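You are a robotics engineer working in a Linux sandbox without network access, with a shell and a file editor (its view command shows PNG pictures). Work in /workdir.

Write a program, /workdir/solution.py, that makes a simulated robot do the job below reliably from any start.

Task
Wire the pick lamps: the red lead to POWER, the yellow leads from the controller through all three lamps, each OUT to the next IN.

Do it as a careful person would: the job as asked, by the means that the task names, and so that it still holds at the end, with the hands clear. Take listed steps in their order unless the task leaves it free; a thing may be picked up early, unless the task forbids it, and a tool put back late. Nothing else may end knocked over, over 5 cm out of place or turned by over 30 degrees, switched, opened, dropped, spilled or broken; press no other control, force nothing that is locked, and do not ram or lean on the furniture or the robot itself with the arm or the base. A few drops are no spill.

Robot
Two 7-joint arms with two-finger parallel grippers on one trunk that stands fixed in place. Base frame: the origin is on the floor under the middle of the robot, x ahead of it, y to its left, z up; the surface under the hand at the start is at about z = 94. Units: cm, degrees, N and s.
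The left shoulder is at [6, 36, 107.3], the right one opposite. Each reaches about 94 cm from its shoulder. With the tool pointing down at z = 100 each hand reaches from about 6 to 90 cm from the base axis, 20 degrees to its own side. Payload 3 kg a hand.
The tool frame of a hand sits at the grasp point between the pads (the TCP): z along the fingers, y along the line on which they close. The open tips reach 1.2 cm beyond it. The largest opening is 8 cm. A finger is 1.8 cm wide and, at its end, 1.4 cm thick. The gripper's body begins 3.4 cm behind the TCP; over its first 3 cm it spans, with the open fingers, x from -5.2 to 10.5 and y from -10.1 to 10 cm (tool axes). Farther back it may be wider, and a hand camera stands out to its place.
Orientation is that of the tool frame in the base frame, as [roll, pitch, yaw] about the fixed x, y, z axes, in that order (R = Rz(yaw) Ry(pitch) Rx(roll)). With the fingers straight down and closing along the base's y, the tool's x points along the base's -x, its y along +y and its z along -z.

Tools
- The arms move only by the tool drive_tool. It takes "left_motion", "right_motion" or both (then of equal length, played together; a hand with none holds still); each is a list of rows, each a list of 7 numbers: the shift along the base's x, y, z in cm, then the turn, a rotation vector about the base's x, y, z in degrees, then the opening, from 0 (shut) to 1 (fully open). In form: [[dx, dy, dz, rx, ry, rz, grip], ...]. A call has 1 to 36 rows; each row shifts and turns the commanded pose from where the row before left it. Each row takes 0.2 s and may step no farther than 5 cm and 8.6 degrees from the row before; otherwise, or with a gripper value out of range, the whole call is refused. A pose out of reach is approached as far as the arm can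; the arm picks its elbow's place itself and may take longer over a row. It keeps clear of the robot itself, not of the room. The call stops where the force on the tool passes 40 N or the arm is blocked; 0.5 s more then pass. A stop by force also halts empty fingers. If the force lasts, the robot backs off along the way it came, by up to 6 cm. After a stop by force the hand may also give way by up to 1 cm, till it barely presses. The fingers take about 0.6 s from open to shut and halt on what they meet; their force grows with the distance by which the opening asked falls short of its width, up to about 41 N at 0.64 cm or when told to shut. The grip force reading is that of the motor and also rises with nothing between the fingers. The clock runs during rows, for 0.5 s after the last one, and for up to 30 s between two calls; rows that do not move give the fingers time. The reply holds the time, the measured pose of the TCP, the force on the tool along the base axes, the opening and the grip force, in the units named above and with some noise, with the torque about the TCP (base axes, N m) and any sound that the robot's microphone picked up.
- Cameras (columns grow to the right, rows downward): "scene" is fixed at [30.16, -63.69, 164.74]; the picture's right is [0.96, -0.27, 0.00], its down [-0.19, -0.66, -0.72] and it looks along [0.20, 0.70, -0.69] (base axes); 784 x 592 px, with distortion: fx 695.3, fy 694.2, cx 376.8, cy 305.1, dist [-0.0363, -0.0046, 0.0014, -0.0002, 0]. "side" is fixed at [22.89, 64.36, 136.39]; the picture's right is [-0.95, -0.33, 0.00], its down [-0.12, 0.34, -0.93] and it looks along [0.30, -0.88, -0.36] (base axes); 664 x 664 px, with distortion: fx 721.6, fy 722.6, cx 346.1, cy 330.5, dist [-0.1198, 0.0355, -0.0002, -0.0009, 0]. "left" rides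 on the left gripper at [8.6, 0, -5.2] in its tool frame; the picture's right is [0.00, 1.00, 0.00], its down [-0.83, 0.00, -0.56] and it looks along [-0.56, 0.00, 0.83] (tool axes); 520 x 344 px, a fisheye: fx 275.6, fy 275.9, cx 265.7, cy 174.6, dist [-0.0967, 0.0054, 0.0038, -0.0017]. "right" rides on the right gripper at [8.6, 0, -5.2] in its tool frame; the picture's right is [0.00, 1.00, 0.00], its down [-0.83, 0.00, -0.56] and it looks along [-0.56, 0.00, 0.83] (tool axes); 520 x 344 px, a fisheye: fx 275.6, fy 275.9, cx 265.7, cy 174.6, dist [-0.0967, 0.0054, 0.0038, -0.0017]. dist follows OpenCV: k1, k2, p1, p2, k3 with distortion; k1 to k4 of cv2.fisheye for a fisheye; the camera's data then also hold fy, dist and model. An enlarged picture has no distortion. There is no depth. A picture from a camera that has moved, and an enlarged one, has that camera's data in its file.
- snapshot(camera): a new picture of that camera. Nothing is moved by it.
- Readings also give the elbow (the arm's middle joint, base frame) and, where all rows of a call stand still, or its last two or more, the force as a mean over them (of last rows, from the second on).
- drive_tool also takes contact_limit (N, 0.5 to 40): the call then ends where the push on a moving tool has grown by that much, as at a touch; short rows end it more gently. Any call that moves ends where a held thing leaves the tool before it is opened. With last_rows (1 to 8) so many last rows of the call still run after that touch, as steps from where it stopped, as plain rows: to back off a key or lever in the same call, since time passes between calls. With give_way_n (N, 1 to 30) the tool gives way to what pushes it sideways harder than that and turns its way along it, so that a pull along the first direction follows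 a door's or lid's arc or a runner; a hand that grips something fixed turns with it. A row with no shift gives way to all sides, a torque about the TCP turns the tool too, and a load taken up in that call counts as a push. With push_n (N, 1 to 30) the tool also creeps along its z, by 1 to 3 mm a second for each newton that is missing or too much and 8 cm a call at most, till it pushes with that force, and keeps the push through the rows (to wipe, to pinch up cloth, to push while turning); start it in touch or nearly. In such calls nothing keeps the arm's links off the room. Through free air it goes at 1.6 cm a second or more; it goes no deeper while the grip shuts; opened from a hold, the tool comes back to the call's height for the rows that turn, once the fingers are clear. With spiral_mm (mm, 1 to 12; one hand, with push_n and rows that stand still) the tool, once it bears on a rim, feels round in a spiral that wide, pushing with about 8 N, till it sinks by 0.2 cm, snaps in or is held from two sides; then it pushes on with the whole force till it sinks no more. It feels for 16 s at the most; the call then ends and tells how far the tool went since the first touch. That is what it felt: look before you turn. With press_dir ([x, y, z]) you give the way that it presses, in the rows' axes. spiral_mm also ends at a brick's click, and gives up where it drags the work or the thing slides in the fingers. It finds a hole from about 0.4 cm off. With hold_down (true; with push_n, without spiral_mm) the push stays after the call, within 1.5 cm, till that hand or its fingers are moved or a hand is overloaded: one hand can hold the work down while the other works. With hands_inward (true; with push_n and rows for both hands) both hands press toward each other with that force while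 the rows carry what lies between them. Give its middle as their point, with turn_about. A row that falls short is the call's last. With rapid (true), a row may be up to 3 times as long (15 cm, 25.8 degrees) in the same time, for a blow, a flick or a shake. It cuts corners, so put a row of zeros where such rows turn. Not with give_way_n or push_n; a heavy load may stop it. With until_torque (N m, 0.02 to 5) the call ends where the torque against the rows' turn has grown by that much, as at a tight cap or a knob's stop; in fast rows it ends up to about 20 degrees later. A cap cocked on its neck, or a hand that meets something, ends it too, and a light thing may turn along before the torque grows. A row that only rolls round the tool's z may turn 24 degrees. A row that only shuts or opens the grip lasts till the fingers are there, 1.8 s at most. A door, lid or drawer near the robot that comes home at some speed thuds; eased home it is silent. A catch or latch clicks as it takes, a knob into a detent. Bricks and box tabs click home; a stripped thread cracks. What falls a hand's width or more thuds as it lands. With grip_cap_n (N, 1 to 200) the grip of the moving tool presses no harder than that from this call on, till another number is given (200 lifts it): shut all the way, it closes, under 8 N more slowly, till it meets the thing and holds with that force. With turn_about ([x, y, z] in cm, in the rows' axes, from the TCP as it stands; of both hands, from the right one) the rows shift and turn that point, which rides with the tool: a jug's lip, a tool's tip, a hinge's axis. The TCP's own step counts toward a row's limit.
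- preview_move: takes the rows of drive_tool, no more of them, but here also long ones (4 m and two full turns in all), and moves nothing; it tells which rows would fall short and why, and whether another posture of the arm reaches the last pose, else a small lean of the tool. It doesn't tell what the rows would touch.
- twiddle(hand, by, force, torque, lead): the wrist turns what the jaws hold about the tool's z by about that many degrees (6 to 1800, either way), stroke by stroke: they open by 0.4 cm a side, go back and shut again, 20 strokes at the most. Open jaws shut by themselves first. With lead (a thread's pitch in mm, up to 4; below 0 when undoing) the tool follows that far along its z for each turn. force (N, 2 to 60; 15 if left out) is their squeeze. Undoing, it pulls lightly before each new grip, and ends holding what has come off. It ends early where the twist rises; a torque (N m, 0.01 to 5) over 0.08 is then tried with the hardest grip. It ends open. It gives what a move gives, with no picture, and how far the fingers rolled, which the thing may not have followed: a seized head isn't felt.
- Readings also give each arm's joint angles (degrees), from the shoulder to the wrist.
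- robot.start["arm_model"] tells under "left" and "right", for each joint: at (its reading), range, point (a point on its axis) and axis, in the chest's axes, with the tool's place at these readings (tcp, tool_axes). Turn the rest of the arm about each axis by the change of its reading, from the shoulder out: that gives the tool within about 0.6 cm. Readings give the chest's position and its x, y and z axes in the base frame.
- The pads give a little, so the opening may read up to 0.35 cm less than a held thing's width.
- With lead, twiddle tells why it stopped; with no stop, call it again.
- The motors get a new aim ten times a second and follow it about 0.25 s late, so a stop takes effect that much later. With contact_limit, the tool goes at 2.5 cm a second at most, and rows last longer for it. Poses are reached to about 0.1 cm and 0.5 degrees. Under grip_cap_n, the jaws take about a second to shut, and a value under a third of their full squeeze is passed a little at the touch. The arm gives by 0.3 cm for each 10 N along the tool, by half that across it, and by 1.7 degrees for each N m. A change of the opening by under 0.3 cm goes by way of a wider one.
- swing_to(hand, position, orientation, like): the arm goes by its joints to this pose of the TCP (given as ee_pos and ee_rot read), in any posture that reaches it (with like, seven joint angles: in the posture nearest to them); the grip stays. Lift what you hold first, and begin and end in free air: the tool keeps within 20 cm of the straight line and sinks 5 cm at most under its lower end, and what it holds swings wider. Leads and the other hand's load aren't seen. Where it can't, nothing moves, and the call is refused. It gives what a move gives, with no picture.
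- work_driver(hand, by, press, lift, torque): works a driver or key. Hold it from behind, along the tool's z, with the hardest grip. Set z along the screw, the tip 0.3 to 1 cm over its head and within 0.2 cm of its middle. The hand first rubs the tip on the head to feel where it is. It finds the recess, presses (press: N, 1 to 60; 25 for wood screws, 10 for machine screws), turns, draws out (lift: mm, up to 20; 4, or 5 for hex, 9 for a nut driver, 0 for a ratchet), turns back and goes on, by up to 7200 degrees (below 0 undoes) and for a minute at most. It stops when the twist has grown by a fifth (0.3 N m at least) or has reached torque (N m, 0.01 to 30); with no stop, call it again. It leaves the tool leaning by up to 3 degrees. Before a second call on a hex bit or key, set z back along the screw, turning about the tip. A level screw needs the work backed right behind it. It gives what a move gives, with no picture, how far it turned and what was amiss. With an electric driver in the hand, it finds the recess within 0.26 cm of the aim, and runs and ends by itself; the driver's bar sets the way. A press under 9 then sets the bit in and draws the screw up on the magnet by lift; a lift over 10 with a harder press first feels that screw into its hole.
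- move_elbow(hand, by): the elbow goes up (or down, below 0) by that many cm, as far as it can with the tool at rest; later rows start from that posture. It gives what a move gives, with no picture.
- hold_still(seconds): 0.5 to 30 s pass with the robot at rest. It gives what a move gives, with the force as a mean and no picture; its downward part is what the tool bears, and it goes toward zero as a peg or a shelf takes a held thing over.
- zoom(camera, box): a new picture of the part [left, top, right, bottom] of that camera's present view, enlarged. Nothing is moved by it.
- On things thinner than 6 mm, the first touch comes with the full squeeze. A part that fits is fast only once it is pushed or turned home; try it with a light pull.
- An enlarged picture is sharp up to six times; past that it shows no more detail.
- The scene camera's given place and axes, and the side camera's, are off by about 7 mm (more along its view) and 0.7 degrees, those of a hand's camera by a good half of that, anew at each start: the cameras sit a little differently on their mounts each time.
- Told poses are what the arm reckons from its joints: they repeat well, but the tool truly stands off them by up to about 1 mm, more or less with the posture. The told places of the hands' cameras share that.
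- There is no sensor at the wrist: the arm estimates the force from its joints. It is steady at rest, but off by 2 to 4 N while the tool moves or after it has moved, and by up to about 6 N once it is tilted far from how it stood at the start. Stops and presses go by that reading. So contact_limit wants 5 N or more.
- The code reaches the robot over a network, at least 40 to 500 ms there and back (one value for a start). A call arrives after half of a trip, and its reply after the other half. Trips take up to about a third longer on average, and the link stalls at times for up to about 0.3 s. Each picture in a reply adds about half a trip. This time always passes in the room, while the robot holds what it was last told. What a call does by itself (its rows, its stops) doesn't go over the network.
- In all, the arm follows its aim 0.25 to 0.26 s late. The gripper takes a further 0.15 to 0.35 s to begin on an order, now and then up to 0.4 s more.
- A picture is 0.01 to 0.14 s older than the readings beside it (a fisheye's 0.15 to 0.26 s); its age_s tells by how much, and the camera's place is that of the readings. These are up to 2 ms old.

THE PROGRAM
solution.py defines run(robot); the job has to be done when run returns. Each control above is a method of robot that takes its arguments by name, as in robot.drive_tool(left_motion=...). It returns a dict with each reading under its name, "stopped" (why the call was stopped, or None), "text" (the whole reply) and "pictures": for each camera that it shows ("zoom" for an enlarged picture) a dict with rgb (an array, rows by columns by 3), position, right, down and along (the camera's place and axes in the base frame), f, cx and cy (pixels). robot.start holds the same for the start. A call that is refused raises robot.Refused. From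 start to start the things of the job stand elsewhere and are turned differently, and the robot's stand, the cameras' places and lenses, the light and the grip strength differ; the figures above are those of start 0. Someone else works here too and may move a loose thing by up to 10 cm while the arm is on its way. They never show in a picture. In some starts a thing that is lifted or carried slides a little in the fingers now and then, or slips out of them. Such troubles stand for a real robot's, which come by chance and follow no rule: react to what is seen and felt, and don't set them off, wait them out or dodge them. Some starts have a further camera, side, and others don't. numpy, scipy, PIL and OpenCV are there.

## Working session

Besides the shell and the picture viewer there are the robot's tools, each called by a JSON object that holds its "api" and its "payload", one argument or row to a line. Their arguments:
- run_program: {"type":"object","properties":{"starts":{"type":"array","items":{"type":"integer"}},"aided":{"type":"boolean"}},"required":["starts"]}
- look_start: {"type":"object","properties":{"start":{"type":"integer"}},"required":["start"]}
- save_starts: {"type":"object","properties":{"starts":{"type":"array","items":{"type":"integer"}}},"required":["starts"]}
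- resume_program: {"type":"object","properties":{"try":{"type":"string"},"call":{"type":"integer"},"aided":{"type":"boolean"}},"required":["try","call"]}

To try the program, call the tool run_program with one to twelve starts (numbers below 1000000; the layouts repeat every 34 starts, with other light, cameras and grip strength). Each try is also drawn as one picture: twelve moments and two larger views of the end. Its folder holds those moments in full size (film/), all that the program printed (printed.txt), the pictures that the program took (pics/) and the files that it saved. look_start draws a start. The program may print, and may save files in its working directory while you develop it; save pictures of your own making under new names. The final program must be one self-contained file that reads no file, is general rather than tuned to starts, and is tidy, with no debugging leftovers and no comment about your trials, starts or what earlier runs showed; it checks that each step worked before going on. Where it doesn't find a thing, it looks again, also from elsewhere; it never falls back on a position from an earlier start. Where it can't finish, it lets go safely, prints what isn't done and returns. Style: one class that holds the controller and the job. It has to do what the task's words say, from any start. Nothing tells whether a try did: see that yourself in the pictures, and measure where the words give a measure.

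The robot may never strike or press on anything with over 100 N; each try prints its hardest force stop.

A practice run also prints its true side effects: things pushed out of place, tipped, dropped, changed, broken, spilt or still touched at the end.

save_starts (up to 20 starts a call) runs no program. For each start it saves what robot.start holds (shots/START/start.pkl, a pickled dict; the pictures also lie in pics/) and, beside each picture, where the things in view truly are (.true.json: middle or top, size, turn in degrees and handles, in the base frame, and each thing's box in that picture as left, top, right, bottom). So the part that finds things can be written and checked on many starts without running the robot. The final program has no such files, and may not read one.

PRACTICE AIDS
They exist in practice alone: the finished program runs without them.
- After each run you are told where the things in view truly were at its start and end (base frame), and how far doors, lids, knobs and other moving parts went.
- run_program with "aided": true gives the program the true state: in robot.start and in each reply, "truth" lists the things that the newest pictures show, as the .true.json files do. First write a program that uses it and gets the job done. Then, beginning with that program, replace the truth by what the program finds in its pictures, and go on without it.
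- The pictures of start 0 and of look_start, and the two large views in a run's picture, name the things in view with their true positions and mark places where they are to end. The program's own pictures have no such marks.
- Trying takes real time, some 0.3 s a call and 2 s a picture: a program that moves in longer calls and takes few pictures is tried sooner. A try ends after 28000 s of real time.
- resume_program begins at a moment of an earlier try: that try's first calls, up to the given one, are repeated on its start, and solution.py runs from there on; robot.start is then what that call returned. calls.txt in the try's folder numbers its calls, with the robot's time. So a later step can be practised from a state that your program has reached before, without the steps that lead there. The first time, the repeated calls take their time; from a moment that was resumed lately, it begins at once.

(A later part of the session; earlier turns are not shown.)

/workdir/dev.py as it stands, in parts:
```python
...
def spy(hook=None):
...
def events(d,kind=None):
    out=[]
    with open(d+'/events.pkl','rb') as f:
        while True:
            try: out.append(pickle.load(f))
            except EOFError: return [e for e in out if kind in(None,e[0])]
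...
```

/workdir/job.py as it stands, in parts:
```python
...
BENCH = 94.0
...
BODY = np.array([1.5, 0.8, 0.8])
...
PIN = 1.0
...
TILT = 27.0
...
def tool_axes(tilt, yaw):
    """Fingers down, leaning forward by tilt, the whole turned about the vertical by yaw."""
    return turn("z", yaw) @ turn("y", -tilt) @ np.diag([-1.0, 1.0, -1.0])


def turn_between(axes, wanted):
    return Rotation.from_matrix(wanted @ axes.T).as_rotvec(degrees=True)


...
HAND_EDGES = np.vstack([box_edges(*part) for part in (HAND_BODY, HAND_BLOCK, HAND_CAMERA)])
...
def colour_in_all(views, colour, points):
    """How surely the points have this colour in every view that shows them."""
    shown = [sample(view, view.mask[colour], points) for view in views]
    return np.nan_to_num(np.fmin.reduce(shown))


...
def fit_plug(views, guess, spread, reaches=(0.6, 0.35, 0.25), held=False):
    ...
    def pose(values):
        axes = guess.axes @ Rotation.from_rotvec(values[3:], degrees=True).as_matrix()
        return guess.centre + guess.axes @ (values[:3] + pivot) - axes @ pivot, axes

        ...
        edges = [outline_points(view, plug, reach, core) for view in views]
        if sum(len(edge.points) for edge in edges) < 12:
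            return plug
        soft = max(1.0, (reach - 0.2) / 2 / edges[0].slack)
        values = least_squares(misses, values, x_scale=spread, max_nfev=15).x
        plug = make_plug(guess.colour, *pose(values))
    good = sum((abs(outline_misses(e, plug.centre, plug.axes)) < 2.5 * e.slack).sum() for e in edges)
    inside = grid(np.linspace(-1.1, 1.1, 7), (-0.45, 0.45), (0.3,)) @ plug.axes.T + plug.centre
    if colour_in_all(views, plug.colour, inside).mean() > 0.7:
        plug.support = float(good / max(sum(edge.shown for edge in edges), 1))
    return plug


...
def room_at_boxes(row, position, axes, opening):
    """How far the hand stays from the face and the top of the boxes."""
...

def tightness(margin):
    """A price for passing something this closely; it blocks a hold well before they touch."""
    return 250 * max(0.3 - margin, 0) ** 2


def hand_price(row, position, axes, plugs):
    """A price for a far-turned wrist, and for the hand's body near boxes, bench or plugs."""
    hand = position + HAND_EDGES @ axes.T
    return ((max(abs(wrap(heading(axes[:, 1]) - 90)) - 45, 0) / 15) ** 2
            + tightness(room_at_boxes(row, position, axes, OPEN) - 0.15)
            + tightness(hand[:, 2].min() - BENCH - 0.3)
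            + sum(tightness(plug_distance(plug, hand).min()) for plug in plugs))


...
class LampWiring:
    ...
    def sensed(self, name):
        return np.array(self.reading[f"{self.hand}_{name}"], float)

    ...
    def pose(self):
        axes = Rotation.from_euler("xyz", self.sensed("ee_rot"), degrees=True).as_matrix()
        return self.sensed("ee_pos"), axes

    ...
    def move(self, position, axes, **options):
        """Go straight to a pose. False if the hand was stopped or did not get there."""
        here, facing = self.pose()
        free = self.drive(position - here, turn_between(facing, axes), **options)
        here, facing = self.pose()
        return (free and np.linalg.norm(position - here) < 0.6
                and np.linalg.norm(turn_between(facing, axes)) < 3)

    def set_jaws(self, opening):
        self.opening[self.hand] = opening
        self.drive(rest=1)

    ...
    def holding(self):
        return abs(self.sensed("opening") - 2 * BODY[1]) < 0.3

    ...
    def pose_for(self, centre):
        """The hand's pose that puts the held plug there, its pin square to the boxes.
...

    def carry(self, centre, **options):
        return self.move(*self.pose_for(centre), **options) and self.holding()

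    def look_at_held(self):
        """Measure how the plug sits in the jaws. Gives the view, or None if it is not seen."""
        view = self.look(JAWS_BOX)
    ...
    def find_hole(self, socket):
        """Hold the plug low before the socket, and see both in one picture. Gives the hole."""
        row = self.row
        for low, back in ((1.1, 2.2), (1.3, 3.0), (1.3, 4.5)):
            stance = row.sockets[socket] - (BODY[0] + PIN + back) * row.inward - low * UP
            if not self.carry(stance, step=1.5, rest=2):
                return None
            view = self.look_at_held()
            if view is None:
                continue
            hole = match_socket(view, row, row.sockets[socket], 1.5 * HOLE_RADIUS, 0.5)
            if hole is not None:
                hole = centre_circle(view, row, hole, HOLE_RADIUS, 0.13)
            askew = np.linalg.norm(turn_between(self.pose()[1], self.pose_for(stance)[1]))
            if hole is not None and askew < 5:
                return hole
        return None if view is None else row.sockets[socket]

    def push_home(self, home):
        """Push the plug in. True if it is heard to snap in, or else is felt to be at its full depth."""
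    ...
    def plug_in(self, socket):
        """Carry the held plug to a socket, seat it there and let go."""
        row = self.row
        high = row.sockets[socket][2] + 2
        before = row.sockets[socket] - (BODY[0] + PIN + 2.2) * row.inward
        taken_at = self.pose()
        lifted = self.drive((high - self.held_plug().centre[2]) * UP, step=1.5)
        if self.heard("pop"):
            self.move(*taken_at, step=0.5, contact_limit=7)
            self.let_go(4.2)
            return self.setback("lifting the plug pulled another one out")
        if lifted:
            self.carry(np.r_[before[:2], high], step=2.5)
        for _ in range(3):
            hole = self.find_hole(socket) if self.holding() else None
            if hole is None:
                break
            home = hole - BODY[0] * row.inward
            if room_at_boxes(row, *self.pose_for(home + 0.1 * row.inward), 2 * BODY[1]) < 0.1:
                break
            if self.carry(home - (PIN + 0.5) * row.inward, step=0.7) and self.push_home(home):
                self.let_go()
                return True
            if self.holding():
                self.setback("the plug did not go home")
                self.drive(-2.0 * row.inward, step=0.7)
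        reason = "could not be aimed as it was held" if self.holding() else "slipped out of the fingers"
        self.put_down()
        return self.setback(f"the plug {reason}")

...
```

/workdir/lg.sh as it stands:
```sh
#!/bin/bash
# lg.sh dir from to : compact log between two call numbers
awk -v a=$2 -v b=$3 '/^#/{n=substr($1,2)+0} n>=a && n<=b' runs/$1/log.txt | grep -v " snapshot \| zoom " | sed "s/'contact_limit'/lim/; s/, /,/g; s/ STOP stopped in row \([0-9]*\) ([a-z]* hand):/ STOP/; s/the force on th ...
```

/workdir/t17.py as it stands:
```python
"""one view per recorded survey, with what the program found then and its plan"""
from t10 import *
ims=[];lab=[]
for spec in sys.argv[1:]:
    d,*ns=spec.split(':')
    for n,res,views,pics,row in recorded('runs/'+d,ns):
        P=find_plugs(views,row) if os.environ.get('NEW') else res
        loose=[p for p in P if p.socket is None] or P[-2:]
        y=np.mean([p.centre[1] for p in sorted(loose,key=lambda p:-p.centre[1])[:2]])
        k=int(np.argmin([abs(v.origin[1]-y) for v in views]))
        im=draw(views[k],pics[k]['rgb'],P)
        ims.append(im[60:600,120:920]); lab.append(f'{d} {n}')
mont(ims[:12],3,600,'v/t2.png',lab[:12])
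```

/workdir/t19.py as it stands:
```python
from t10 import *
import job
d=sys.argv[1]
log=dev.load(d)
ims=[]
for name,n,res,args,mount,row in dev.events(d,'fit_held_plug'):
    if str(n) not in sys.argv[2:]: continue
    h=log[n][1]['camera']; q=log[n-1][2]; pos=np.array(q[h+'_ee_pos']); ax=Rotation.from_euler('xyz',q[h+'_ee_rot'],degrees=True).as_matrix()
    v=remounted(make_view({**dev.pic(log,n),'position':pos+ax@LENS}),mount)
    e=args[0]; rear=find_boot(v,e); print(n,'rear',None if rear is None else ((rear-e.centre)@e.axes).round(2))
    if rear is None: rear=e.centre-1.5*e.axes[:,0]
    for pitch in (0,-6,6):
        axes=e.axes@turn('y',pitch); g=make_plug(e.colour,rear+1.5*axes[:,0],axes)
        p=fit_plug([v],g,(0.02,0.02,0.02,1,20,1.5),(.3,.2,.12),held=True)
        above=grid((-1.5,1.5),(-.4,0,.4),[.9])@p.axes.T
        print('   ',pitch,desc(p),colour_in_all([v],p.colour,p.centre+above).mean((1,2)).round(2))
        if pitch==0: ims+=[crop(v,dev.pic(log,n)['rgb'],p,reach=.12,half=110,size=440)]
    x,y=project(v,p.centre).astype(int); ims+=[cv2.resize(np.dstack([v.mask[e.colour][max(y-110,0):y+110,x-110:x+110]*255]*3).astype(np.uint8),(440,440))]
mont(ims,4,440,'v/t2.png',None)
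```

```bash
cd /workdir && python - <<'E'
s=open('job.py').read()
def rep(a,b):
    global s
    assert s.count(a)==1,(s.count(a),a)
    s=s.replace(a,b)
rep("    if colour_in_all(views, plug.colour, inside).mean() > 0.7:","    if held or colour_in_all(views, plug.colour, inside).mean() > 0.7:")
rep('''def tightness(margin):''','''def room_at_bench(position, axes):
    """How far the hand's body stays above the bench."""
    return float(position[2] + (HAND_EDGES @ axes[2]).min() - BENCH)


def tightness(margin):''')
rep("            + tightness(hand[:, 2].min() - BENCH - 0.3)","            + tightness(room_at_bench(position, axes) - 0.3)")
rep('''    def carry(self, centre, **options):
        return self.move(*self.pose_for(centre), **options) and self.holding()
''','''    def carry(self, centre, **options):
        """Bring the held plug there, the hand at its usual lean. False if that fails."""
        axes = tool_axes(TILT, self.row.yaw)
        return self.move(centre - axes @ self.held.centre, axes, **options) and self.holding()
''')
rep('''            askew = np.linalg.norm(turn_between(self.pose()[1], self.pose_for(stance)[1]))
            if hole is not None and askew < 5:
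                return hole
''','''            if hole is not None:
                return hole
''')
rep('''            if room_at_boxes(row, *self.pose_for(home + 0.1 * row.inward), 2 * BODY[1]) < 0.1:
                break
            if self.carry(home - (PIN + 0.5) * row.inward, step=0.7) and self.push_home(home):
''','''            position, axes = self.pose_for(home)
            if min(room_at_boxes(row, position, axes, 2 * BODY[1]), room_at_bench(position, axes)) < 0.2:
                break
            if self.move(position - (PIN + 0.5) * row.inward, axes, step=0.7) and self.push_home(home):
''')
open('job.py','w').write(s)
E
python t19.py runs/017_start498 151 172; python t18.py 017; grep -h "HOME" runs/017_*/log.txt | awk '{print $NF}' | sort -n | head -8 | tr '\n' ' '
```

```text
151 rear [-1.5   0.02  0.58]
    0 y [54.62, -11.77, 96.79] ypr [0.0, 15.0, 0.0] s0.71 [0. 1.]
    -6 y [54.62, -11.77, 96.78] ypr [0.0, 15.1, 0.0] s0.71 [0. 1.]
    6 y [54.62, -11.77, 96.78] ypr [0.0, 15.1, 0.0] s0.71 [0. 1.]
172 rear [-1.5   0.02  0.44]
    0 y [54.61, -11.76, 96.68] ypr [0.3, 13.6, 0.3] s0.63 [0. 1.]
    -6 y [54.61, -11.76, 96.68] ypr [0.5, 13.6, 0.2] s0.61 [0. 1.]
    6 y [54.61, -11.76, 96.68] ypr [0.3, 13.6, 0.2] s0.63 [0. 1.]
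runs/017_start76 95 y [59.76, 1.51, 96.5] ypr [0.1, 3.1, 0.1] s0.66 | y [59.74, 1.51, 96.51] ypr [0.1, 3.3, -0.0] s0.66 | y [59.74, 1.51, 96.51] ypr [0.1, 3.3, -0.0] s0.66
runs/017_start2 114 y [54.55, -5.28, 96.48] ypr [-0.4, -6.9, 0.1] s0.64 | y [54.62, -5.28, 96.53] ypr [0.1, -3.9, 0.0] s0.64 | y [54.62, -5.28, 96.53] ypr [0.1, -3.9, 0.0] s0.64
runs/017_start2 157 y [54.61, -11.72, 96.58] ypr [0.1, -4.7, -0.1] s0.67 | y [54.61, -11.72, 96.55] ypr [-0.4, -5.8, -0.0] s0.73 | y [54.61, -11.72, 96.55] ypr [-0.4, -5.8, -0.0] s0.73
0.32 0.32 0.34 0.35 0.36 0.37 0.39 0.4 multiprocessing.pool.RemoteTraceback: 
"""
Traceback (most recent call last):
  File "/workdir/t18.py", line 17, in one
    g=fit_plug([v],args[0],(0.25,0.3,0.8,1,20,1.5),(.4,.25,.12),True); print(d,n,desc(g),'|',p and desc(p),'|',desc(res))
                                                                                                               ~~~~^^^^^
  File "/workdir/t1.py", line 18, in desc
    e=Rotation.from_matrix(p.axes).as_euler('ZYX',degrees=True)
                           ^^^^^^
AttributeError: 'NoneType' object has no attribute 'axes'
"""

The above exception was the direct cause of the following exception:

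Traceback (most recent call last):
  File "/workdir/t18.py", line 29, in <module>
    A=np.array(sum(Pool(2).map(one,glob.glob('runs/%s_*'%(sys.argv[1:]+['016'])[0])),[]))
                   ~~~~~~~~~~~^^^^^^^^^^^^^^^^^^^^^^^^^^^^^^^^^^^^^^^^^^^^^^^^^^^^^^
AttributeError: 'NoneType' object has no attribute 'axes'
```

```bash
cd /workdir && cat >> dev.py <<'E'

def faulty(robot,most=3):
    """practice only: lets a carried plug fall now and then"""
    import job,random
    rnd=random.Random(int(robot.start['left_ee_pos'][0]*1000)+int(time.time())); left=[most]
    class F(job.LampWiring):
        def move(s,*a,**k):
            f=sys._getframe(1)
            while f.f_code.co_name=='carry': f=f.f_back
            who=f.f_code.co_name
            if who in('plug_in','find_hole') and s.held is not None and s.holding() and left[0] and rnd.random()<.16:
                left[0]-=1
                early=rnd.random()<.5
                if not early: r=super().move(*a,**k)
                print('Trying DROP',who,early,s.sensed('ee_pos'))
                s.set_jaws(2.8); s.set_jaws(0.0)
                return False
            return super().move(*a,**k)
    F(robot).run()
E
cat > solution.py <<'E'
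import sys
sys.path.insert(0,'/workdir')
import dev, job
def run(robot):
    dev.spy(); dev.run(robot,dev.faulty)
E
```

```text
(no output)
```

{"api": "run_program", "payload": {
  "starts": [0,31,32,498,1,33,5,41]
}}

```text
start 0: the program ran to its end; ended at 454 s after 224 calls; force stops 0; side effects: none; picture: runs/018_start0/film.png
truly, at the start (base frame, cm): red lead middle [51.9, 15.7, 94.4]; red plug middle [58.0, 10.9, 94.8], turned -86.0 degrees; yellow lead middle [47.0, 1.8, 94.3]; yellow plug middle [55.4, 5.6, 94.8], turned -91.0 degrees; yellow plug middle [55.3, -2.4, 94.8], turned -91.0 degrees; yellow lead middle [44.9, -12.1, 94.3]; yellow plug middle [53.6, -9.1, 94.8], turned -97.0 degrees; yellow plug middle [52.7, -17.1, 94.8], turned -97.0 degrees; yellow lead middle [44.2, -23.7, 94.3]; yellow plug middle [53.5, -23.2, 94.8], turned -112.0 degrees; yellow plug middle [50.5, -30.6, 94.8], turned -112.0 degrees; terminal power switch middle [68.0, -44.0, 115.8], turned to 30.0 degrees (shut -30.0, open 30.0); dish lid middle [81.0, -25.8, 111.6], turned -90.0 degrees; pumpkin slice middle [80.8, -25.6, 108.5], turned -90.0 degrees; next order key middle [68.4, -52.5, 116.2], slid to -0.0 (shut 0.0, open 0.3); long dish middle [81.0, -25.6, 108.7], turned -90.0 degrees
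truly, at the end (base frame, cm): red lead middle [54.1, 14.7, 95.2]; red plug middle [62.8, 11.2, 97.6], turned -90.0 degrees; yellow lead middle [54.5, 1.5, 96.5]; yellow plug middle [62.8, 4.9, 97.6], turned -92.0 degrees; yellow plug middle [62.8, -2.1, 97.6], turned -90.0 degrees; yellow lead middle [54.5, -12.0, 96.3]; yellow plug middle [62.7, -8.5, 97.5], turned -90.0 degrees; yellow plug middle [62.8, -15.4, 97.6], turned -90.0 degrees; yellow lead middle [54.5, -25.2, 96.6]; yellow plug middle [62.8, -21.8, 97.6], turned -90.0 degrees; yellow plug middle [62.8, -28.7, 97.6], turned -90.0 degrees; terminal power switch middle [68.0, -44.0, 115.8], turned to 30.0 degrees (shut -30.0, open 30.0); next order key middle [68.4, -52.5, 116.2], slid to -0.0 (shut 0.0, open 0.3); cancel key middle [68.4, -59.0, 116.2], slid to -0.0 (shut 0.0, open 0.3); long dish middle [81.0, -55.0, 127.8], turned -90.0 degrees
truly, parts that move: terminal power switch turns from -30 (shut) to 30 (open) degrees: 30 at the start, 30 to 30 on the way, 30 at the end; next order key slides from 0 (shut) to 3 (open) mm: -0 at the start, -0 to -0 on the way, -0 at the end; cancel key slides from 0 (shut) to 3 (open) mm: -0 at the start, -0 to -0 on the way, -0 at the end; top tool drawer unit drawer slides from 0 (shut) to 480 (open) mm: 0 at the start, 0 to 0 on the way, 0 at the end; second tool drawer unit drawer slides from 0 (shut) to 480 (open) mm: 0 at the start, 0 to 0 on the way, 0 at the end
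DROP plug_in False [60.3  11.22 98.7 ] | the plug slipped out of the fingers. | DROP plug_in False [ 58.74  11.19 100.75] | the plug slipped out of the fingers. | DROP plug_in True [ 54.3  -18.43 100.64] | the plug slipped out of the fingers. | The pick lamps are wired. | wall 800 calls 224

start 31: the program ran to its end; ended at 293 s after 179 calls; force stops 0; side effects: none; picture: runs/018_start31/film.png
truly, at the start (base frame, cm): red lead middle [57.9, 15.0, 94.4]; red plug middle [65.5, 10.2, 94.8], turned -97.0 degrees; yellow lead middle [49.0, 5.2, 94.3]; yellow plug middle [58.1, 6.7, 94.8], turned -106.0 degrees; yellow plug middle [55.9, -1.0, 94.8], turned -106.0 degrees; yellow lead middle [53.1, -16.1, 94.3]; yellow plug middle [58.9, -9.1, 94.8], turned -66.0 degrees; yellow plug middle [62.3, -15.6, 94.8], turned -62.0 degrees; yellow lead middle [53.1, -26.1, 94.3]; yellow plug middle [62.4, -26.0, 94.8], turned -114.0 degrees; yellow plug middle [58.9, -33.2, 94.8], turned -113.0 degrees; terminal power switch middle [73.0, -44.0, 115.8], turned to 30.0 degrees (shut -30.0, open 30.0); next order key middle [73.4, -52.5, 116.2], slid to -0.0 (shut 0.0, open 0.3); cancel key middle [73.4, -59.0, 116.2], slid to -0.0 (shut 0.0, open 0.3); dish lid middle [86.0, -25.8, 111.6], turned -90.0 degrees; pumpkin slice middle [85.8, -25.6, 108.5], turned -90.0 degrees
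truly, at the end (base frame, cm): red lead middle [59.2, 14.1, 95.0]; red plug middle [67.8, 11.2, 97.5], turned -90.0 degrees; yellow lead middle [59.5, 1.3, 96.5]; yellow plug middle [67.8, 4.8, 97.6], turned -90.0 degrees; yellow plug middle [67.8, -2.1, 97.6], turned -90.0 degrees; yellow lead middle [59.5, -12.0, 96.4]; yellow plug middle [67.8, -8.5, 97.6], turned -90.0 degrees; yellow plug middle [67.8, -15.4, 97.6], turned -90.0 degrees; yellow lead middle [59.5, -25.1, 96.6]; yellow plug middle [67.8, -21.8, 97.6], turned -90.0 degrees; yellow plug middle [67.8, -28.7, 97.6], turned -90.0 degrees; terminal power switch middle [73.0, -44.0, 115.8], turned to 30.0 degrees (shut -30.0, open 30.0); next order key middle [73.4, -52.5, 116.2], slid to -0.0 (shut 0.0, open 0.3); cancel key middle [73.4, -59.0, 116.2], slid to -0.0 (shut 0.0, open 0.3)
truly, parts that move: terminal power switch turns from -30 (shut) to 30 (open) degrees: 30 at the start, 30 to 30 on the way, 30 at the end; next order key slides from 0 (shut) to 3 (open) mm: -0 at the start, -0 to -0 on the way, -0 at the end; cancel key slides from 0 (shut) to 3 (open) mm: -0 at the start, -0 to -0 on the way, -0 at the end; top tool drawer unit drawer slides from 0 (shut) to 480 (open) mm: 0 at the start, 0 to 0 on the way, 0 at the end; second tool drawer unit drawer slides from 0 (shut) to 480 (open) mm: 0 at the start, 0 to 0 on the way, 0 at the end
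The pick lamps are wired. | wall 612 calls 179

start 32: the program ran to its end; ended at 481 s after 228 calls; force stops 0; side effects: none; picture: runs/018_start32/film.png
truly, at the start (base frame, cm): red lead middle [52.8, 20.0, 94.4]; red plug middle [60.1, 15.9, 94.8], turned -89.0 degrees; yellow lead middle [46.3, 8.9, 94.3]; yellow plug middle [55.0, 12.2, 94.8], turned -95.0 degrees; yellow plug middle [54.3, 4.2, 94.8], turned -95.0 degrees; yellow lead middle [52.0, -8.6, 94.3]; yellow plug middle [59.9, -3.8, 94.8], turned -84.0 degrees; yellow plug middle [60.7, -11.8, 94.8], turned -84.0 degrees; yellow lead middle [44.2, -12.0, 94.4]; yellow plug middle [51.7, -6.6, 94.8], turned -79.0 degrees; yellow plug middle [53.1, -14.5, 94.8], turned -79.0 degrees; terminal power switch middle [68.0, -39.0, 115.8], turned to 30.0 degrees (shut -30.0, open 30.0); dish lid middle [81.0, -20.8, 111.6], turned -90.0 degrees; pumpkin slice middle [80.8, -20.6, 108.5], turned -90.0 degrees; long dish middle [81.0, -20.6, 108.7], turned -90.0 degrees; next order key middle [68.4, -47.5, 116.2], slid to -0.0 (shut 0.0, open 0.3)
truly, at the end (base frame, cm): red lead middle [54.1, 19.2, 95.0]; red plug middle [62.7, 16.2, 97.5], turned -90.0 degrees; yellow lead middle [54.5, 6.3, 96.6]; yellow plug middle [62.8, 9.8, 97.6], turned -90.0 degrees; yellow plug middle [62.8, 2.9, 97.6], turned -89.0 degrees; yellow lead middle [54.5, -6.8, 96.5]; yellow plug middle [62.8, -3.5, 97.6], turned -90.0 degrees; yellow plug middle [62.8, -10.4, 97.6], turned -91.0 degrees; yellow lead middle [54.5, -20.2, 96.5]; yellow plug middle [62.8, -16.8, 97.6], turned -90.0 degrees; yellow plug middle [62.8, -23.7, 97.6], turned -90.0 degrees; terminal power switch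 middle [68.0, -39.0, 115.8], turned to 30.0 degrees (shut -30.0, open 30.0); next order key middle [68.4, -47.5, 116.2], slid to -0.0 (shut 0.0, open 0.3); cancel key middle [68.4, -54.0, 116.2], slid to -0.0 (shut 0.0, open 0.3); long dish middle [81.0, -50.0, 127.8], turned -90.0 degrees; dish lid middle [81.0, -50.2, 130.7], turned -90.0 degrees
truly, parts that move: terminal power switch turns from -30 (shut) to 30 (open) degrees: 30 at the start, 30 to 30 on the way, 30 at the end; next order key slides from 0 (shut) to 3 (open) mm: -0 at the start, -0 to -0 on the way, -0 at the end; cancel key slides from 0 (shut) to 3 (open) mm: -0 at the start, -0 to -0 on the way, -0 at the end; top tool drawer unit drawer slides from 0 (shut) to 480 (open) mm: 0 at the start, 0 to 0 on the way, 0 at the end; second tool drawer unit drawer slides from 0 (shut) to 480 (open) mm: 0 at the start, 0 to 0 on the way, 0 at the end
DROP plug_in True [ 54.33  12.24 100.63] | the plug slipped out of the fingers. | DROP find_hole True [ 58.66 -10.44 100.72] | the plug slipped out of the fingers. | TUG 5 True | TUG 6 True | The pick lamps are wired. | wall 873 calls 228

start 498: the program ran to its end; ended at 477 s after 235 calls; force stops 0; side effects: none; picture: runs/018_start498/film.png
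truly, at the start (base frame, cm): red lead middle [46.4, 26.1, 94.4]; red plug middle [51.8, 21.0, 94.8], turned -90.0 degrees; yellow lead middle [42.5, 15.7, 94.3]; yellow plug middle [51.6, 16.9, 94.8], turned -108.0 degrees; yellow plug middle [49.2, 9.3, 94.8], turned -108.0 degrees; yellow lead middle [42.6, -6.8, 94.5]; yellow plug middle [48.2, 0.8, 94.8], turned -62.0 degrees; yellow plug middle [51.7, -6.5, 94.8], turned -60.0 degrees; yellow lead middle [43.4, -14.3, 94.5]; yellow plug middle [52.2, -14.4, 94.9], turned -117.0 degrees; yellow plug middle [50.3, -19.8, 94.8], turned -102.0 degrees; terminal power switch middle [63.0, -34.0, 115.8], turned to 30.0 degrees (shut -30.0, open 30.0); next order key middle [63.4, -42.5, 116.2], slid to -0.0 (shut 0.0, open 0.3); dish lid middle [76.0, -15.8, 111.6], turned -90.0 degrees; cancel key middle [63.4, -49.0, 116.2], slid to -0.0 (shut 0.0, open 0.3); pumpkin slice middle [75.8, -15.6, 108.5], turned -90.0 degrees
truly, at the end (base frame, cm): red lead middle [49.1, 24.6, 95.1]; red plug middle [57.8, 21.2, 97.6], turned -90.0 degrees; yellow lead middle [49.5, 11.3, 96.6]; yellow plug middle [57.8, 14.8, 97.6], turned -90.0 degrees; yellow plug middle [57.8, 7.9, 97.6], turned -90.0 degrees; yellow lead middle [49.8, -3.5, 96.6]; yellow plug middle [57.8, 1.5, 97.6], turned -90.0 degrees; yellow plug middle [57.8, -5.4, 97.6], turned -90.0 degrees; yellow lead middle [50.4, -12.7, 96.3]; yellow plug middle [57.8, -11.8, 97.6], turned -90.0 degrees; yellow plug middle [57.8, -18.7, 97.6], turned -90.0 degrees; next order key middle [63.4, -42.5, 116.2], slid to -0.0 (shut 0.0, open 0.3); terminal power switch middle [63.0, -34.0, 115.8], turned to 30.0 degrees (shut -30.0, open 30.0); cancel key middle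 [63.4, -49.0, 116.2], slid to -0.0 (shut 0.0, open 0.3); long dish middle [76.0, -45.0, 127.8], turned -90.0 degrees; dish lid middle [76.0, -45.2, 130.7], turned -90.0 degrees
truly, parts that move: terminal power switch turns from -30 (shut) to 30 (open) degrees: 30 at the start, 30 to 30 on the way, 30 at the end; next order key slides from 0 (shut) to 3 (open) mm: -0 at the start, -0 to -0 on the way, -0 at the end; cancel key slides from 0 (shut) to 3 (open) mm: -0 at the start, -0 to -0 on the way, -0 at the end; top tool drawer unit drawer slides from 0 (shut) to 480 (open) mm: 0 at the start, 0 to 0 on the way, 0 at the end; second tool drawer unit drawer slides from 0 (shut) to 480 (open) mm: 0 at the start, 0 to 0 on the way, 0 at the end
DROP plug_in False [ 53.65   7.86 100.74] | the plug slipped out of the fingers. | DROP plug_in False [55.36  1.51 98.58] | the plug slipped out of the fingers. | DROP find_hole True [ 53.65   1.56 100.73] | the plug slipped out of the fingers. | the jaws did not close on the cable. | TUG 5 False | The pick lamps are wired. | wall 946 calls 235

start 1: the program ran to its end; ended at 381 s after 221 calls; force stops 0; side effects: none; picture: runs/018_start1/film.png
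truly, at the start (base frame, cm): red lead middle [51.4, 21.1, 94.4]; red plug middle [56.6, 15.9, 94.8], turned -88.0 degrees; yellow lead middle [48.6, 8.9, 94.3]; yellow plug middle [57.0, 12.7, 94.8], turned -91.0 degrees; yellow plug middle [56.8, 4.7, 94.8], turned -91.0 degrees; yellow lead middle [43.6, -9.9, 94.3]; yellow plug middle [50.4, -3.7, 94.8], turned -73.0 degrees; yellow plug middle [52.7, -11.4, 94.8], turned -73.0 degrees; yellow lead middle [50.0, -20.2, 94.3]; yellow plug middle [58.9, -17.8, 94.8], turned -101.0 degrees; yellow plug middle [57.4, -25.6, 94.8], turned -101.0 degrees; terminal power switch middle [68.0, -39.0, 115.8], turned to 30.0 degrees (shut -30.0, open 30.0); next order key middle [68.5, -47.5, 116.2], slid to -0.0 (shut 0.0, open 0.3); cancel key middle [68.5, -54.0, 116.2], slid to -0.0 (shut 0.0, open 0.3); dish lid middle [81.0, -20.8, 111.6], turned -90.0 degrees; pumpkin slice middle [80.8, -20.6, 108.5], turned -90.0 degrees
truly, at the end (base frame, cm): red lead middle [54.1, 19.7, 95.2]; red plug middle [62.8, 16.2, 97.6], turned -90.0 degrees; yellow lead middle [54.5, 6.4, 96.5]; yellow plug middle [62.8, 9.8, 97.6], turned -90.0 degrees; yellow plug middle [62.8, 2.9, 97.6], turned -90.0 degrees; yellow lead middle [54.5, -6.9, 96.5]; yellow plug middle [62.8, -3.5, 97.6], turned -90.0 degrees; yellow plug middle [62.8, -10.4, 97.6], turned -90.0 degrees; yellow lead middle [54.5, -20.2, 96.6]; yellow plug middle [62.8, -16.8, 97.6], turned -90.0 degrees; yellow plug middle [62.8, -23.7, 97.6], turned -90.0 degrees; terminal power switch middle [68.0, -39.0, 115.8], turned to 30.0 degrees (shut -30.0, open 30.0); next order key middle [68.5, -47.5, 116.2], slid to -0.0 (shut 0.0, open 0.3)
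truly, parts that move: terminal power switch turns from -30 (shut) to 30 (open) degrees: 30 at the start, 30 to 30 on the way, 30 at the end; next order key slides from 0 (shut) to 3 (open) mm: -0 at the start, -0 to -0 on the way, -0 at the end; cancel key slides from 0 (shut) to 3 (open) mm: -0 at the start, -0 to -0 on the way, -0 at the end; top tool drawer unit drawer slides from 0 (shut) to 480 (open) mm: 0 at the start, 0 to 0 on the way, 0 at the end; second tool drawer unit drawer slides from 0 (shut) to 480 (open) mm: 0 at the start, 0 to 0 on the way, 0 at the end
TUG 0 True | DROP plug_in False [ 58.65  -3.45 100.82] | the plug slipped out of the fingers. | DROP plug_in False [60.38 -3.48 98.8 ] | the plug slipped out of the fingers. | The pick lamps are wired. | wall 790 calls 221

start 33: the program ran to its end; ended at 408 s after 237 calls; force stops 0; side effects: none; picture: runs/018_start33/film.png
truly, at the start (base frame, cm): red lead middle [55.7, 25.9, 94.4]; red plug middle [59.8, 20.3, 94.8], turned -85.0 degrees; yellow lead middle [54.4, 13.4, 94.3]; yellow plug middle [63.2, 16.3, 94.8], turned -98.0 degrees; yellow plug middle [62.2, 8.3, 94.8], turned -97.0 degrees; yellow lead middle [58.6, -5.6, 94.4]; yellow plug middle [64.7, 0.4, 94.8], turned -76.0 degrees; yellow plug middle [66.6, -7.4, 94.8], turned -76.0 degrees; yellow lead middle [47.0, -6.4, 94.3]; yellow plug middle [54.8, -1.5, 94.8], turned -84.0 degrees; yellow plug middle [55.7, -9.5, 94.8], turned -84.0 degrees; terminal power switch middle [73.0, -34.0, 115.8], turned to 30.0 degrees (shut -30.0, open 30.0); next order key middle [73.4, -42.5, 116.2], slid to -0.0 (shut 0.0, open 0.3); dish lid middle [86.0, -15.8, 111.6], turned -90.0 degrees; pumpkin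 slice middle [85.8, -15.6, 108.5], turned -90.0 degrees; long dish middle [86.0, -15.6, 108.7], turned -90.0 degrees
truly, at the end (base frame, cm): red lead middle [59.1, 24.8, 95.2]; red plug middle [67.8, 21.2, 97.6], turned -90.0 degrees; yellow lead middle [59.5, 11.4, 96.6]; yellow plug middle [67.8, 14.8, 97.6], turned -90.0 degrees; yellow plug middle [67.8, 7.9, 97.6], turned -90.0 degrees; yellow lead middle [63.3, -6.1, 97.4]; yellow plug middle [67.7, 1.3, 97.6], turned -86.0 degrees; yellow plug middle [67.8, -5.5, 97.6], turned -89.0 degrees; yellow lead middle [59.5, -14.8, 96.5]; yellow plug middle [67.8, -11.8, 97.6], turned -92.0 degrees; yellow plug middle [67.8, -18.7, 97.6], turned -90.0 degrees; next order key middle [73.4, -42.5, 116.2], slid to -0.0 (shut 0.0, open 0.3); terminal power switch middle [73.0, -34.0, 115.8], turned to 30.0 degrees (shut -30.0, open 30.0); cancel key middle [73.4, -49.0, 116.2], slid to -0.0 (shut 0.0, open 0.3)
truly, parts that move: terminal power switch turns from -30 (shut) to 30 (open) degrees: 30 at the start, 30 to 30 on the way, 30 at the end; next order key slides from 0 (shut) to 3 (open) mm: -0 at the start, -0 to -0 on the way, -0 at the end; cancel key slides from 0 (shut) to 3 (open) mm: -0 at the start, -0 to -0 on the way, -0 at the end; top tool drawer unit drawer slides from 0 (shut) to 480 (open) mm: 0 at the start, 0 to 0 on the way, 0 at the end; second tool drawer unit drawer slides from 0 (shut) to 480 (open) mm: 0 at the start, 0 to 0 on the way, 0 at the end
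DROP find_hole False [63.68 21.12 97.57] | the plug slipped out of the fingers. | DROP plug_in False [ 63.79  14.87 100.71] | the plug slipped out of the fingers. | DROP find_hole False [63.75 14.66 97.61] | the plug slipped out of the fingers. | TUG 5 True | The pick lamps are wired. | wall 811 calls 237

start 5: the program ran to its end; ended at 323 s after 192 calls; force stops 0; side effects: none; picture: runs/018_start5/film.png
truly, at the start (base frame, cm): red lead middle [47.0, 15.7, 94.4]; red plug middle [53.2, 10.5, 94.8], turned -93.0 degrees; yellow lead middle [43.6, 2.6, 94.3]; yellow plug middle [52.3, 5.8, 94.8], turned -95.0 degrees; yellow plug middle [51.6, -2.2, 94.8], turned -95.0 degrees; yellow lead middle [39.6, -13.8, 94.3]; yellow plug middle [47.4, -8.8, 94.8], turned -84.0 degrees; yellow plug middle [48.3, -16.8, 94.8], turned -83.0 degrees; yellow lead middle [41.8, -24.1, 94.3]; yellow plug middle [51.0, -22.6, 94.8], turned -107.0 degrees; yellow plug middle [48.7, -30.3, 94.8], turned -107.0 degrees; terminal power switch middle [63.0, -44.0, 115.8], turned to 30.0 degrees (shut -30.0, open 30.0); next order key middle [63.4, -52.5, 116.2], slid to -0.0 (shut 0.0, open 0.3); cancel key middle [63.4, -59.0, 116.2], slid to -0.0 (shut 0.0, open 0.3); dish lid middle [76.0, -55.2, 130.7], turned -90.0 degrees; dish lid middle [76.0, -25.8, 111.6], turned -90.0 degrees
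truly, at the end (base frame, cm): red lead middle [49.1, 14.6, 95.1]; red plug middle [57.7, 11.3, 97.6], turned -92.0 degrees; yellow lead middle [49.5, 1.4, 96.5]; yellow plug middle [57.8, 4.8, 97.6], turned -90.0 degrees; yellow plug middle [57.8, -2.1, 97.6], turned -90.0 degrees; yellow lead middle [49.5, -11.9, 96.2]; yellow plug middle [57.7, -8.5, 97.5], turned -90.0 degrees; yellow plug middle [57.7, -15.4, 97.5], turned -90.0 degrees; yellow lead middle [49.5, -25.2, 96.5]; yellow plug middle [57.8, -21.8, 97.6], turned -90.0 degrees; yellow plug middle [57.8, -28.7, 97.6], turned -90.0 degrees; terminal power switch middle [63.0, -44.0, 115.8], turned to 30.0 degrees (shut -30.0, open 30.0); next order key middle [63.4, -52.5, 116.2], slid to -0.0 (shut 0.0, open 0.3); cancel key middle [63.4, -59.0, 116.2], slid to -0.0 (shut 0.0, open 0.3); long dish middle [76.0, -55.0, 127.8], turned -90.0 degrees; dish lid middle [76.0, -55.2, 130.7], turned -90.0 degrees
truly, parts that move: terminal power switch turns from -30 (shut) to 30 (open) degrees: 30 at the start, 30 to 30 on the way, 30 at the end; next order key slides from 0 (shut) to 3 (open) mm: -0 at the start, -0 to -0 on the way, -0 at the end; cancel key slides from 0 (shut) to 3 (open) mm: -0 at the start, -0 to -0 on the way, -0 at the end; top tool drawer unit drawer slides from 0 (shut) to 480 (open) mm: 0 at the start, 0 to 0 on the way, 0 at the end; second tool drawer unit drawer slides from 0 (shut) to 480 (open) mm: 0 at the start, 0 to 0 on the way, 0 at the end
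DROP find_hole True [ 53.73  -8.47 100.7 ] | the plug slipped out of the fingers. | The pick lamps are wired. | wall 688 calls 192

start 41: the program ran to its end; ended at 375 s after 222 calls; force stops 0; side effects: none; picture: runs/018_start41/film.png
truly, at the start (base frame, cm): red lead middle [52.1, 25.8, 94.4]; red plug middle [58.6, 20.6, 94.8], turned -97.0 degrees; yellow lead middle [45.8, 12.2, 94.3]; yellow plug middle [53.9, 16.6, 94.8], turned -87.0 degrees; yellow plug middle [54.3, 8.6, 94.8], turned -87.0 degrees; yellow lead middle [47.2, -7.1, 94.3]; yellow plug middle [52.7, 0.3, 94.8], turned -62.0 degrees; yellow plug middle [56.5, -6.7, 94.8], turned -62.0 degrees; yellow lead middle [52.2, -19.7, 94.3]; yellow plug middle [58.8, -13.1, 94.8], turned -71.0 degrees; yellow plug middle [61.4, -20.7, 94.8], turned -71.0 degrees; terminal power switch middle [68.0, -34.0, 115.8], turned to 30.0 degrees (shut -30.0, open 30.0); next order key middle [68.5, -42.5, 116.2], slid to -0.0 (shut 0.0, open 0.3); cancel key middle [68.5, -49.0, 116.2], slid to -0.0 (shut 0.0, open 0.3); dish lid middle [81.0, -15.8, 111.6], turned -90.0 degrees; pumpkin slice middle [80.8, -15.6, 108.5], turned -90.0 degrees
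truly, at the end (base frame, cm): red lead middle [54.1, 24.3, 95.1]; red plug middle [62.8, 21.2, 97.6], turned -90.0 degrees; yellow lead middle [54.5, 11.4, 96.6]; yellow plug middle [62.8, 14.8, 97.6], turned -90.0 degrees; yellow plug middle [62.8, 7.9, 97.6], turned -90.0 degrees; yellow lead middle [54.5, -1.9, 96.6]; yellow plug middle [62.8, 1.5, 97.6], turned -90.0 degrees; yellow plug middle [62.8, -5.4, 97.6], turned -90.0 degrees; yellow lead middle [54.5, -15.2, 96.5]; yellow plug middle [62.8, -11.8, 97.6], turned -90.0 degrees; yellow plug middle [62.8, -18.7, 97.6], turned -90.0 degrees; next order key middle [68.5, -42.5, 116.2], slid to -0.0 (shut 0.0, open 0.3); terminal power switch middle [68.0, -34.0, 115.8], turned to 30.0 degrees (shut -30.0, open 30.0); cancel key middle [68.5, -49.0, 116.2], slid to -0.0 (shut 0.0, open 0.3); long dish middle [81.0, -45.0, 127.8], turned -90.0 degrees; dish lid middle [81.0, -45.2, 130.7], turned -90.0 degrees
truly, parts that move: terminal power switch turns from -30 (shut) to 30 (open) degrees: 30 at the start, 30 to 30 on the way, 30 at the end; next order key slides from 0 (shut) to 3 (open) mm: -0 at the start, -0 to -0 on the way, -0 at the end; cancel key slides from 0 (shut) to 3 (open) mm: -0 at the start, -0 to -0 on the way, -0 at the end; top tool drawer unit drawer slides from 0 (shut) to 480 (open) mm: 0 at the start, 0 to 0 on the way, 0 at the end; second tool drawer unit drawer slides from 0 (shut) to 480 (open) mm: 0 at the start, 0 to 0 on the way, 0 at the end
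DROP find_hole False [58.73 21.12 97.53] | the plug slipped out of the fingers. | DROP plug_in False [ 58.72  21.11 100.71] | the plug slipped out of the fingers. | DROP plug_in True [ 58.6   20.76 100.7 ] | the plug slipped out of the fingers. | The pick lamps are wired. | wall 771 calls 222
```

```bash
cd /workdir && python - <<'E'
import dev
print([ (e[1]) for e in dev.events('runs/018_start33','find_plugs')])
E
ls runs/018_start33/film; ./lg.sh 018_start33 170 222 | grep -v " P [0-2]" | cut -c1-150
```

```text
[16, 32, 51, 55, 70, 86, 103, 120, 135, 152, 169, 173, 184, 201, 218, 223, 227, 232, 236]
00_0s.png
01_21s.png
02_40s.png
03_69s.png
04_96s.png
05_115s.png
06_149s.png
07_178s.png
08_221s.png
09_276s.png
10_331s.png
11_408s.png
#170 survey r d[0.11,-13.26,-0.02] -> [56.31,-7.3,120.04] [-179.9,-14.0,-179.7] F[0.8,0.5,0.1] op 2.84 t288.0 cpu 3.2
#172 survey r d[0.06,-15.98,-0.04] -> [56.36,-23.27,120.03] [-179.9,-13.9,-179.8] F[0.5,1.7,0.0] op 2.84 t289.9
     P 3 y [67.6,1.52,97.61] ypr [1.4,0.2,0.7] s0.85 sock 3 gap 0.10 mate 4 $1.6
     P 4 y [67.67,-5.39,97.62] ypr [0.6,0.1,0.4] s0.87 sock 4 gap 0.08 mate 3 $1.6
     P 5 y [55.66,-9.58,94.89] ypr [5.4,-2.8,-3.1] s0.90 mate 6 $2.6
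     P 6 y [54.4,-1.26,94.82] ypr [9.3,-0.0,4.1] s0.80 mate 5 $2.6
     GRASP y [54.4,-1.26,94.82] ypr [9.3,-0.0,4.1] s0.80 -> cost 64.7 yaw 1 open 2.8 ahead 1.20 below 1.10
     TUG y [54.4,-1.26,94.82] ypr [9.3,-0.0,4.1] s0.80 -> cost 0.4 at [50.53,-1.86,95.49] pt 2 yaw 8 spin -9 turn -9 open 2.4
#174 draw_out r d[-5.83,21.41,-18.04] -> [50.47,-1.77,102.07] [179.9,11.8,-172.2] F[0.3,-0.5,2.9] op 2.42 t296.1 cpu 4.0
#175 close_on r d[0.06,-0.09,-3.08] -> [50.59,-1.86,98.97] [-179.7,12.0,-172.1] F[0.5,1.3,1.3] op 2.42 t297.3
#176 close_on r d[-0.06,-0.0,-3.48] {lim: 8}-> [50.55,-1.9,95.45] [179.8,11.9,-172.1] F[0.9,0.4,2.3] op 2.42 t300.6
#177 close_on r d[0.0,0.0,0.0] -> [50.55,-1.9,95.47] [179.8,11.9,-172.1] F[1.0,0.2,2.3] op 0.31 t302.0
#178 draw_out r d[7.98,0.04,0.82] {lim: 7}-> [58.58,-1.89,96.33] [-179.8,12.1,178.7] F[-0.9,0.1,0.6] op 0.31 t306.1
#179 let_go r d[0.0,0.0,0.0] -> [58.56,-1.89,96.32] [-179.8,12.1,178.7] F[-0.5,-0.2,0.8] op 2.42 t307.5
#180 let_go r d[-0.7,-0.0,7.0] -> [57.83,-1.95,103.28] [-179.8,12.1,178.7] F[1.4,0.2,1.3] op 2.42 t308.8
Trying TUG 5 True
#181 survey r d[-1.57,-5.33,16.72] -> [56.3,-7.24,120.0] [180.0,-13.6,-179.9] F[0.5,-0.2,-0.4] op 2.42 t310.8
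#183 survey r d[0.07,-16.04,0.0] -> [56.34,-23.3,119.98] [179.9,-14.0,-179.6] F[0.4,1.3,0.5] op 2.42 t312.8
     P 3 y [67.62,1.57,97.6] ypr [0.7,0.4,0.6] s0.87 sock 3 gap 0.08 mate 4 $1.8
     P 4 y [67.66,-5.37,97.6] ypr [1.3,0.2,0.6] s0.87 sock 4 gap 0.09 mate 3 $1.8
     P 5 y [58.19,-11.35,94.79] ypr [-18.3,-0.5,-0.4] s0.93 mate 6 $2.5
     P 6 y [61.74,-2.3,94.81] ypr [-8.8,0.1,3.6] s0.89 mate 5 $2.5
     GRASP y [61.74,-2.3,94.81] ypr [-8.8,0.1,3.6] s0.89 -> cost 1.6 yaw -9 open 2.8 ahead 0.60 below 1.10
     GRASP y [61.74,-2.3,94.81] ypr [-8.8,0.1,3.6] s0.89 -> cost 1.6 yaw -9 open 2.8 ahead 0.60 below 1.10
#185 take r d[4.84,21.29,-17.57] -> [61.25,-2.0,102.39] [-179.8,26.6,171.4] F[0.0,-0.8,2.2] op 2.82 t319.6 cpu 4.1
     GRASP y [61.78,-2.26,94.8] ypr [-10.0,0.2,2.4] s0.89 -> cost 1.4 yaw -10 open 2.8 ahead 0.60 below 1.10
#187 close_on r d[-0.06,-0.16,-2.99] -> [61.24,-2.17,99.44] [179.9,27.1,169.8] F[-0.1,0.5,2.9] op 2.82 t321.4
#188 close_on r d[-0.05,0.01,-3.54] {lim: 8}-> [61.17,-2.2,95.78] [179.9,27.1,169.8] F[0.1,0.4,2.3] op 2.82 t325.0
#189 close_on r d[0.0,0.0,0.0] -> [61.17,-2.21,95.77] [179.9,27.1,169.8] F[0.1,0.4,1.9] op 1.54 t326.4
#190 plug_in r d[0.0,0.0,4.93] -> [61.18,-2.21,100.69] [179.9,27.1,169.8] F[0.4,0.0,1.5] op 1.54 t327.7
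#191 plug_in r d[2.82,-9.57,0.01] -> [63.96,-11.62,100.76] [179.9,27.0,-179.6] F[0.3,2.8,0.5] op 1.54 t329.1
#192 find_hole r d[0.04,-0.16,-3.16] -> [64.05,-11.8,97.58] [-180.0,27.0,-179.6] F[1.7,2.3,2.0] op 1.54 t330.7
     HELD y [64.65,-11.8,96.64] ypr [0.4,0.1,-0.0] s0.64 vs expected [-0.0,-0.0,0.16]
     HOLE 5 [-0.0,0.03,0.03]
#194 plug_in r d[1.65,0.06,0.99] -> [65.64,-11.83,98.57] [-180.0,27.0,-179.6] F[0.0,1.6,2.1] op 1.54 t332.3
#195 push_home r d[2.76,0.02,0.0] {lim: 16}-> [67.12,-11.77,98.56] [-179.9,26.7,-179.6] F[-1.1,1.5,1.7] op 1.54 t335.8 STOP touch
     TEXT heard: snap
     HOME True [0.08,0.04,0.02] room 0.27
#196 let_go r d[0.0,0.0,0.0] -> [67.15,-11.87,98.56] [179.8,27.1,-179.7] F[-0.4,1.0,2.4] op 2.84 t337.2
#197 let_go r d[-0.7,-0.0,7.0] -> [66.45,-11.83,105.6] [179.8,27.2,-179.8] F[0.5,0.5,1.2] op 2.84 t338.5
#198 survey r d[-10.19,4.55,14.4] -> [56.25,-7.31,119.98] [-179.9,-14.0,-179.2] F[0.8,0.9,0.7] op 2.84 t340.7
#200 survey r d[0.12,-15.97,0.02] -> [56.36,-23.25,119.93] [-179.8,-14.0,-179.6] F[1.5,-0.6,0.5] op 2.84 t342.6
     P 3 y [67.55,1.4,97.61] ypr [2.9,-0.2,0.8] s0.82 sock 3 gap 0.16 mate 4 $4.6
     P 4 y [67.63,-5.44,97.62] ypr [1.6,0.1,0.7] s0.84 sock 4 gap 0.12 mate 3 $4.6
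     P 5 y [67.67,-11.76,97.64] ypr [-1.1,0.1,-0.3] s0.86 sock 5 gap 0.12 mate 6 $3.3
     P 6 y [64.44,-18.47,94.83] ypr [-6.1,0.0,4.0] s0.74 mate 5 $3.3
     GRASP y [64.44,-18.47,94.83] ypr [-6.1,0.0,4.0] s0.74 -> cost 0.0 yaw -6 open 2.8 ahead 0.95 below 1.10
     GRASP y [64.44,-18.47,94.83] ypr [-6.1,0.0,4.0] s0.74 -> cost 0.0 yaw -6 open 2.8 ahead 0.95 below 1.10
#202 take r d[7.14,4.88,-17.5] -> [63.54,-18.37,102.41] [179.8,26.7,173.7] F[0.0,0.7,1.9] op 2.84 t348.5 cpu 3.7
     GRASP y [64.42,-18.5,94.8] ypr [-6.6,0.2,2.4] s0.74 -> cost 0.0 yaw -7 open 2.8 ahead 0.95 below 1.10
#204 close_on r d[-0.06,-0.02,-3.01] -> [63.44,-18.35,99.4] [-179.9,27.4,173.3] F[1.3,-0.1,3.2] op 2.84 t350.2
#205 close_on r d[0.04,-0.04,-3.5] {lim: 8}-> [63.45,-18.4,95.89] [179.9,26.6,173.1] F[0.2,0.4,2.5] op 2.84 t353.8
#206 close_on r d[0.0,0.0,0.0] -> [63.44,-18.44,95.99] [179.8,26.6,173.6] F[0.5,0.3,1.9] op 1.52 t355.1
#207 plug_in r d[0.0,0.0,4.72] -> [63.45,-18.4,100.64] [179.9,26.6,173.6] F[0.6,0.9,-0.7] op 1.52 t356.5
#208 plug_in r d[0.24,-0.28,0.06] -> [63.68,-18.69,100.78] [-180.0,27.2,180.0] F[0.7,0.3,1.5] op 1.52 t357.3
#209 find_hole r d[0.01,0.01,-3.18] -> [63.71,-18.62,97.52] [180.0,27.2,-179.5] F[0.9,1.1,3.3] op 1.52 t358.9
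     HELD y [64.66,-18.61,96.38] ypr [0.4,-0.0,-0.1] s0.61 vs expected [0.0,-0.0,-0.04]
     HOLE 6 [-0.0,0.03,0.03]
#211 plug_in r d[1.67,-0.02,1.24] -> [65.4,-18.68,98.75] [179.5,26.9,-179.8] F[0.3,-0.3,1.1] op 1.52 t360.5
#212 push_home r d[2.69,0.02,0.0] {lim: 16}-> [66.79,-18.65,98.79] [179.7,26.6,-179.7] F[-1.7,1.5,1.5] op 1.52 t363.8 STOP touch
     TEXT heard: snap
     HOME True [0.11,0.01,-0.02] room 0.63
#213 let_go r d[0.0,0.0,0.0] -> [66.84,-18.75,98.77] [179.7,26.6,-179.7] F[-0.6,1.6,1.8] op 2.82 t365.2
#214 let_go r d[-0.7,-0.0,7.0] -> [66.1,-18.67,105.74] [179.7,26.6,-179.7] F[1.6,1.7,1.1] op 2.82 t366.4
#215 survey r d[-9.73,-4.61,14.26] -> [56.41,-23.33,120.09] [-180.0,-13.6,-179.5] F[-0.1,0.2,0.4] op 2.82 t368.6
#217 survey r d[-0.15,16.05,-0.09] -> [56.3,-7.26,119.91] [-180.0,-14.3,-179.5] F[-0.4,-0.6,-0.4] op 2.82 t370.6
     P 3 y [67.65,1.4,97.6] ypr [4.0,0.1,0.8] s0.85 sock 3 gap 0.06 mate 4 $4.4
     P 4 y [67.7,-5.43,97.62] ypr [2.2,0.2,0.4] s0.88 sock 4 gap 0.05 mate 3 $4.4
     P 5 y [67.59,-11.74,97.63] ypr [-1.5,0.0,-0.1] s0.83 sock 5 gap 0.20 mate 6 $-0.7
     P 6 y [67.77,-18.68,97.61] ypr [0.3,0.1,0.3] s0.85 sock 6 gap 0.07 mate 5 $-0.7
#219 park r d[-18.3,-34.74,4.09] -> [37.93,-41.94,124.02] [179.8,0.1,179.8] F[1.9,1.3,1.4] op 2.82 t375.8 cpu 2.5
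#220 survey l d[18.29,-12.86,-3.96] -> [56.35,29.26,119.96] [180.0,-13.8,-179.9] F[1.3,-0.9,0.8] op 2.82 t378.0
#222 survey l d[-0.03,-16.0,0.04] -> [56.29,13.26,120.02] [179.9,-14.2,179.8] F[1.6,0.8,-0.2] op 2.82 t379.9
```

```bash
cd /workdir && python t17.py 018_start33:16:135:152:173:184:201:218:232:236
```

```text
(no output)
```

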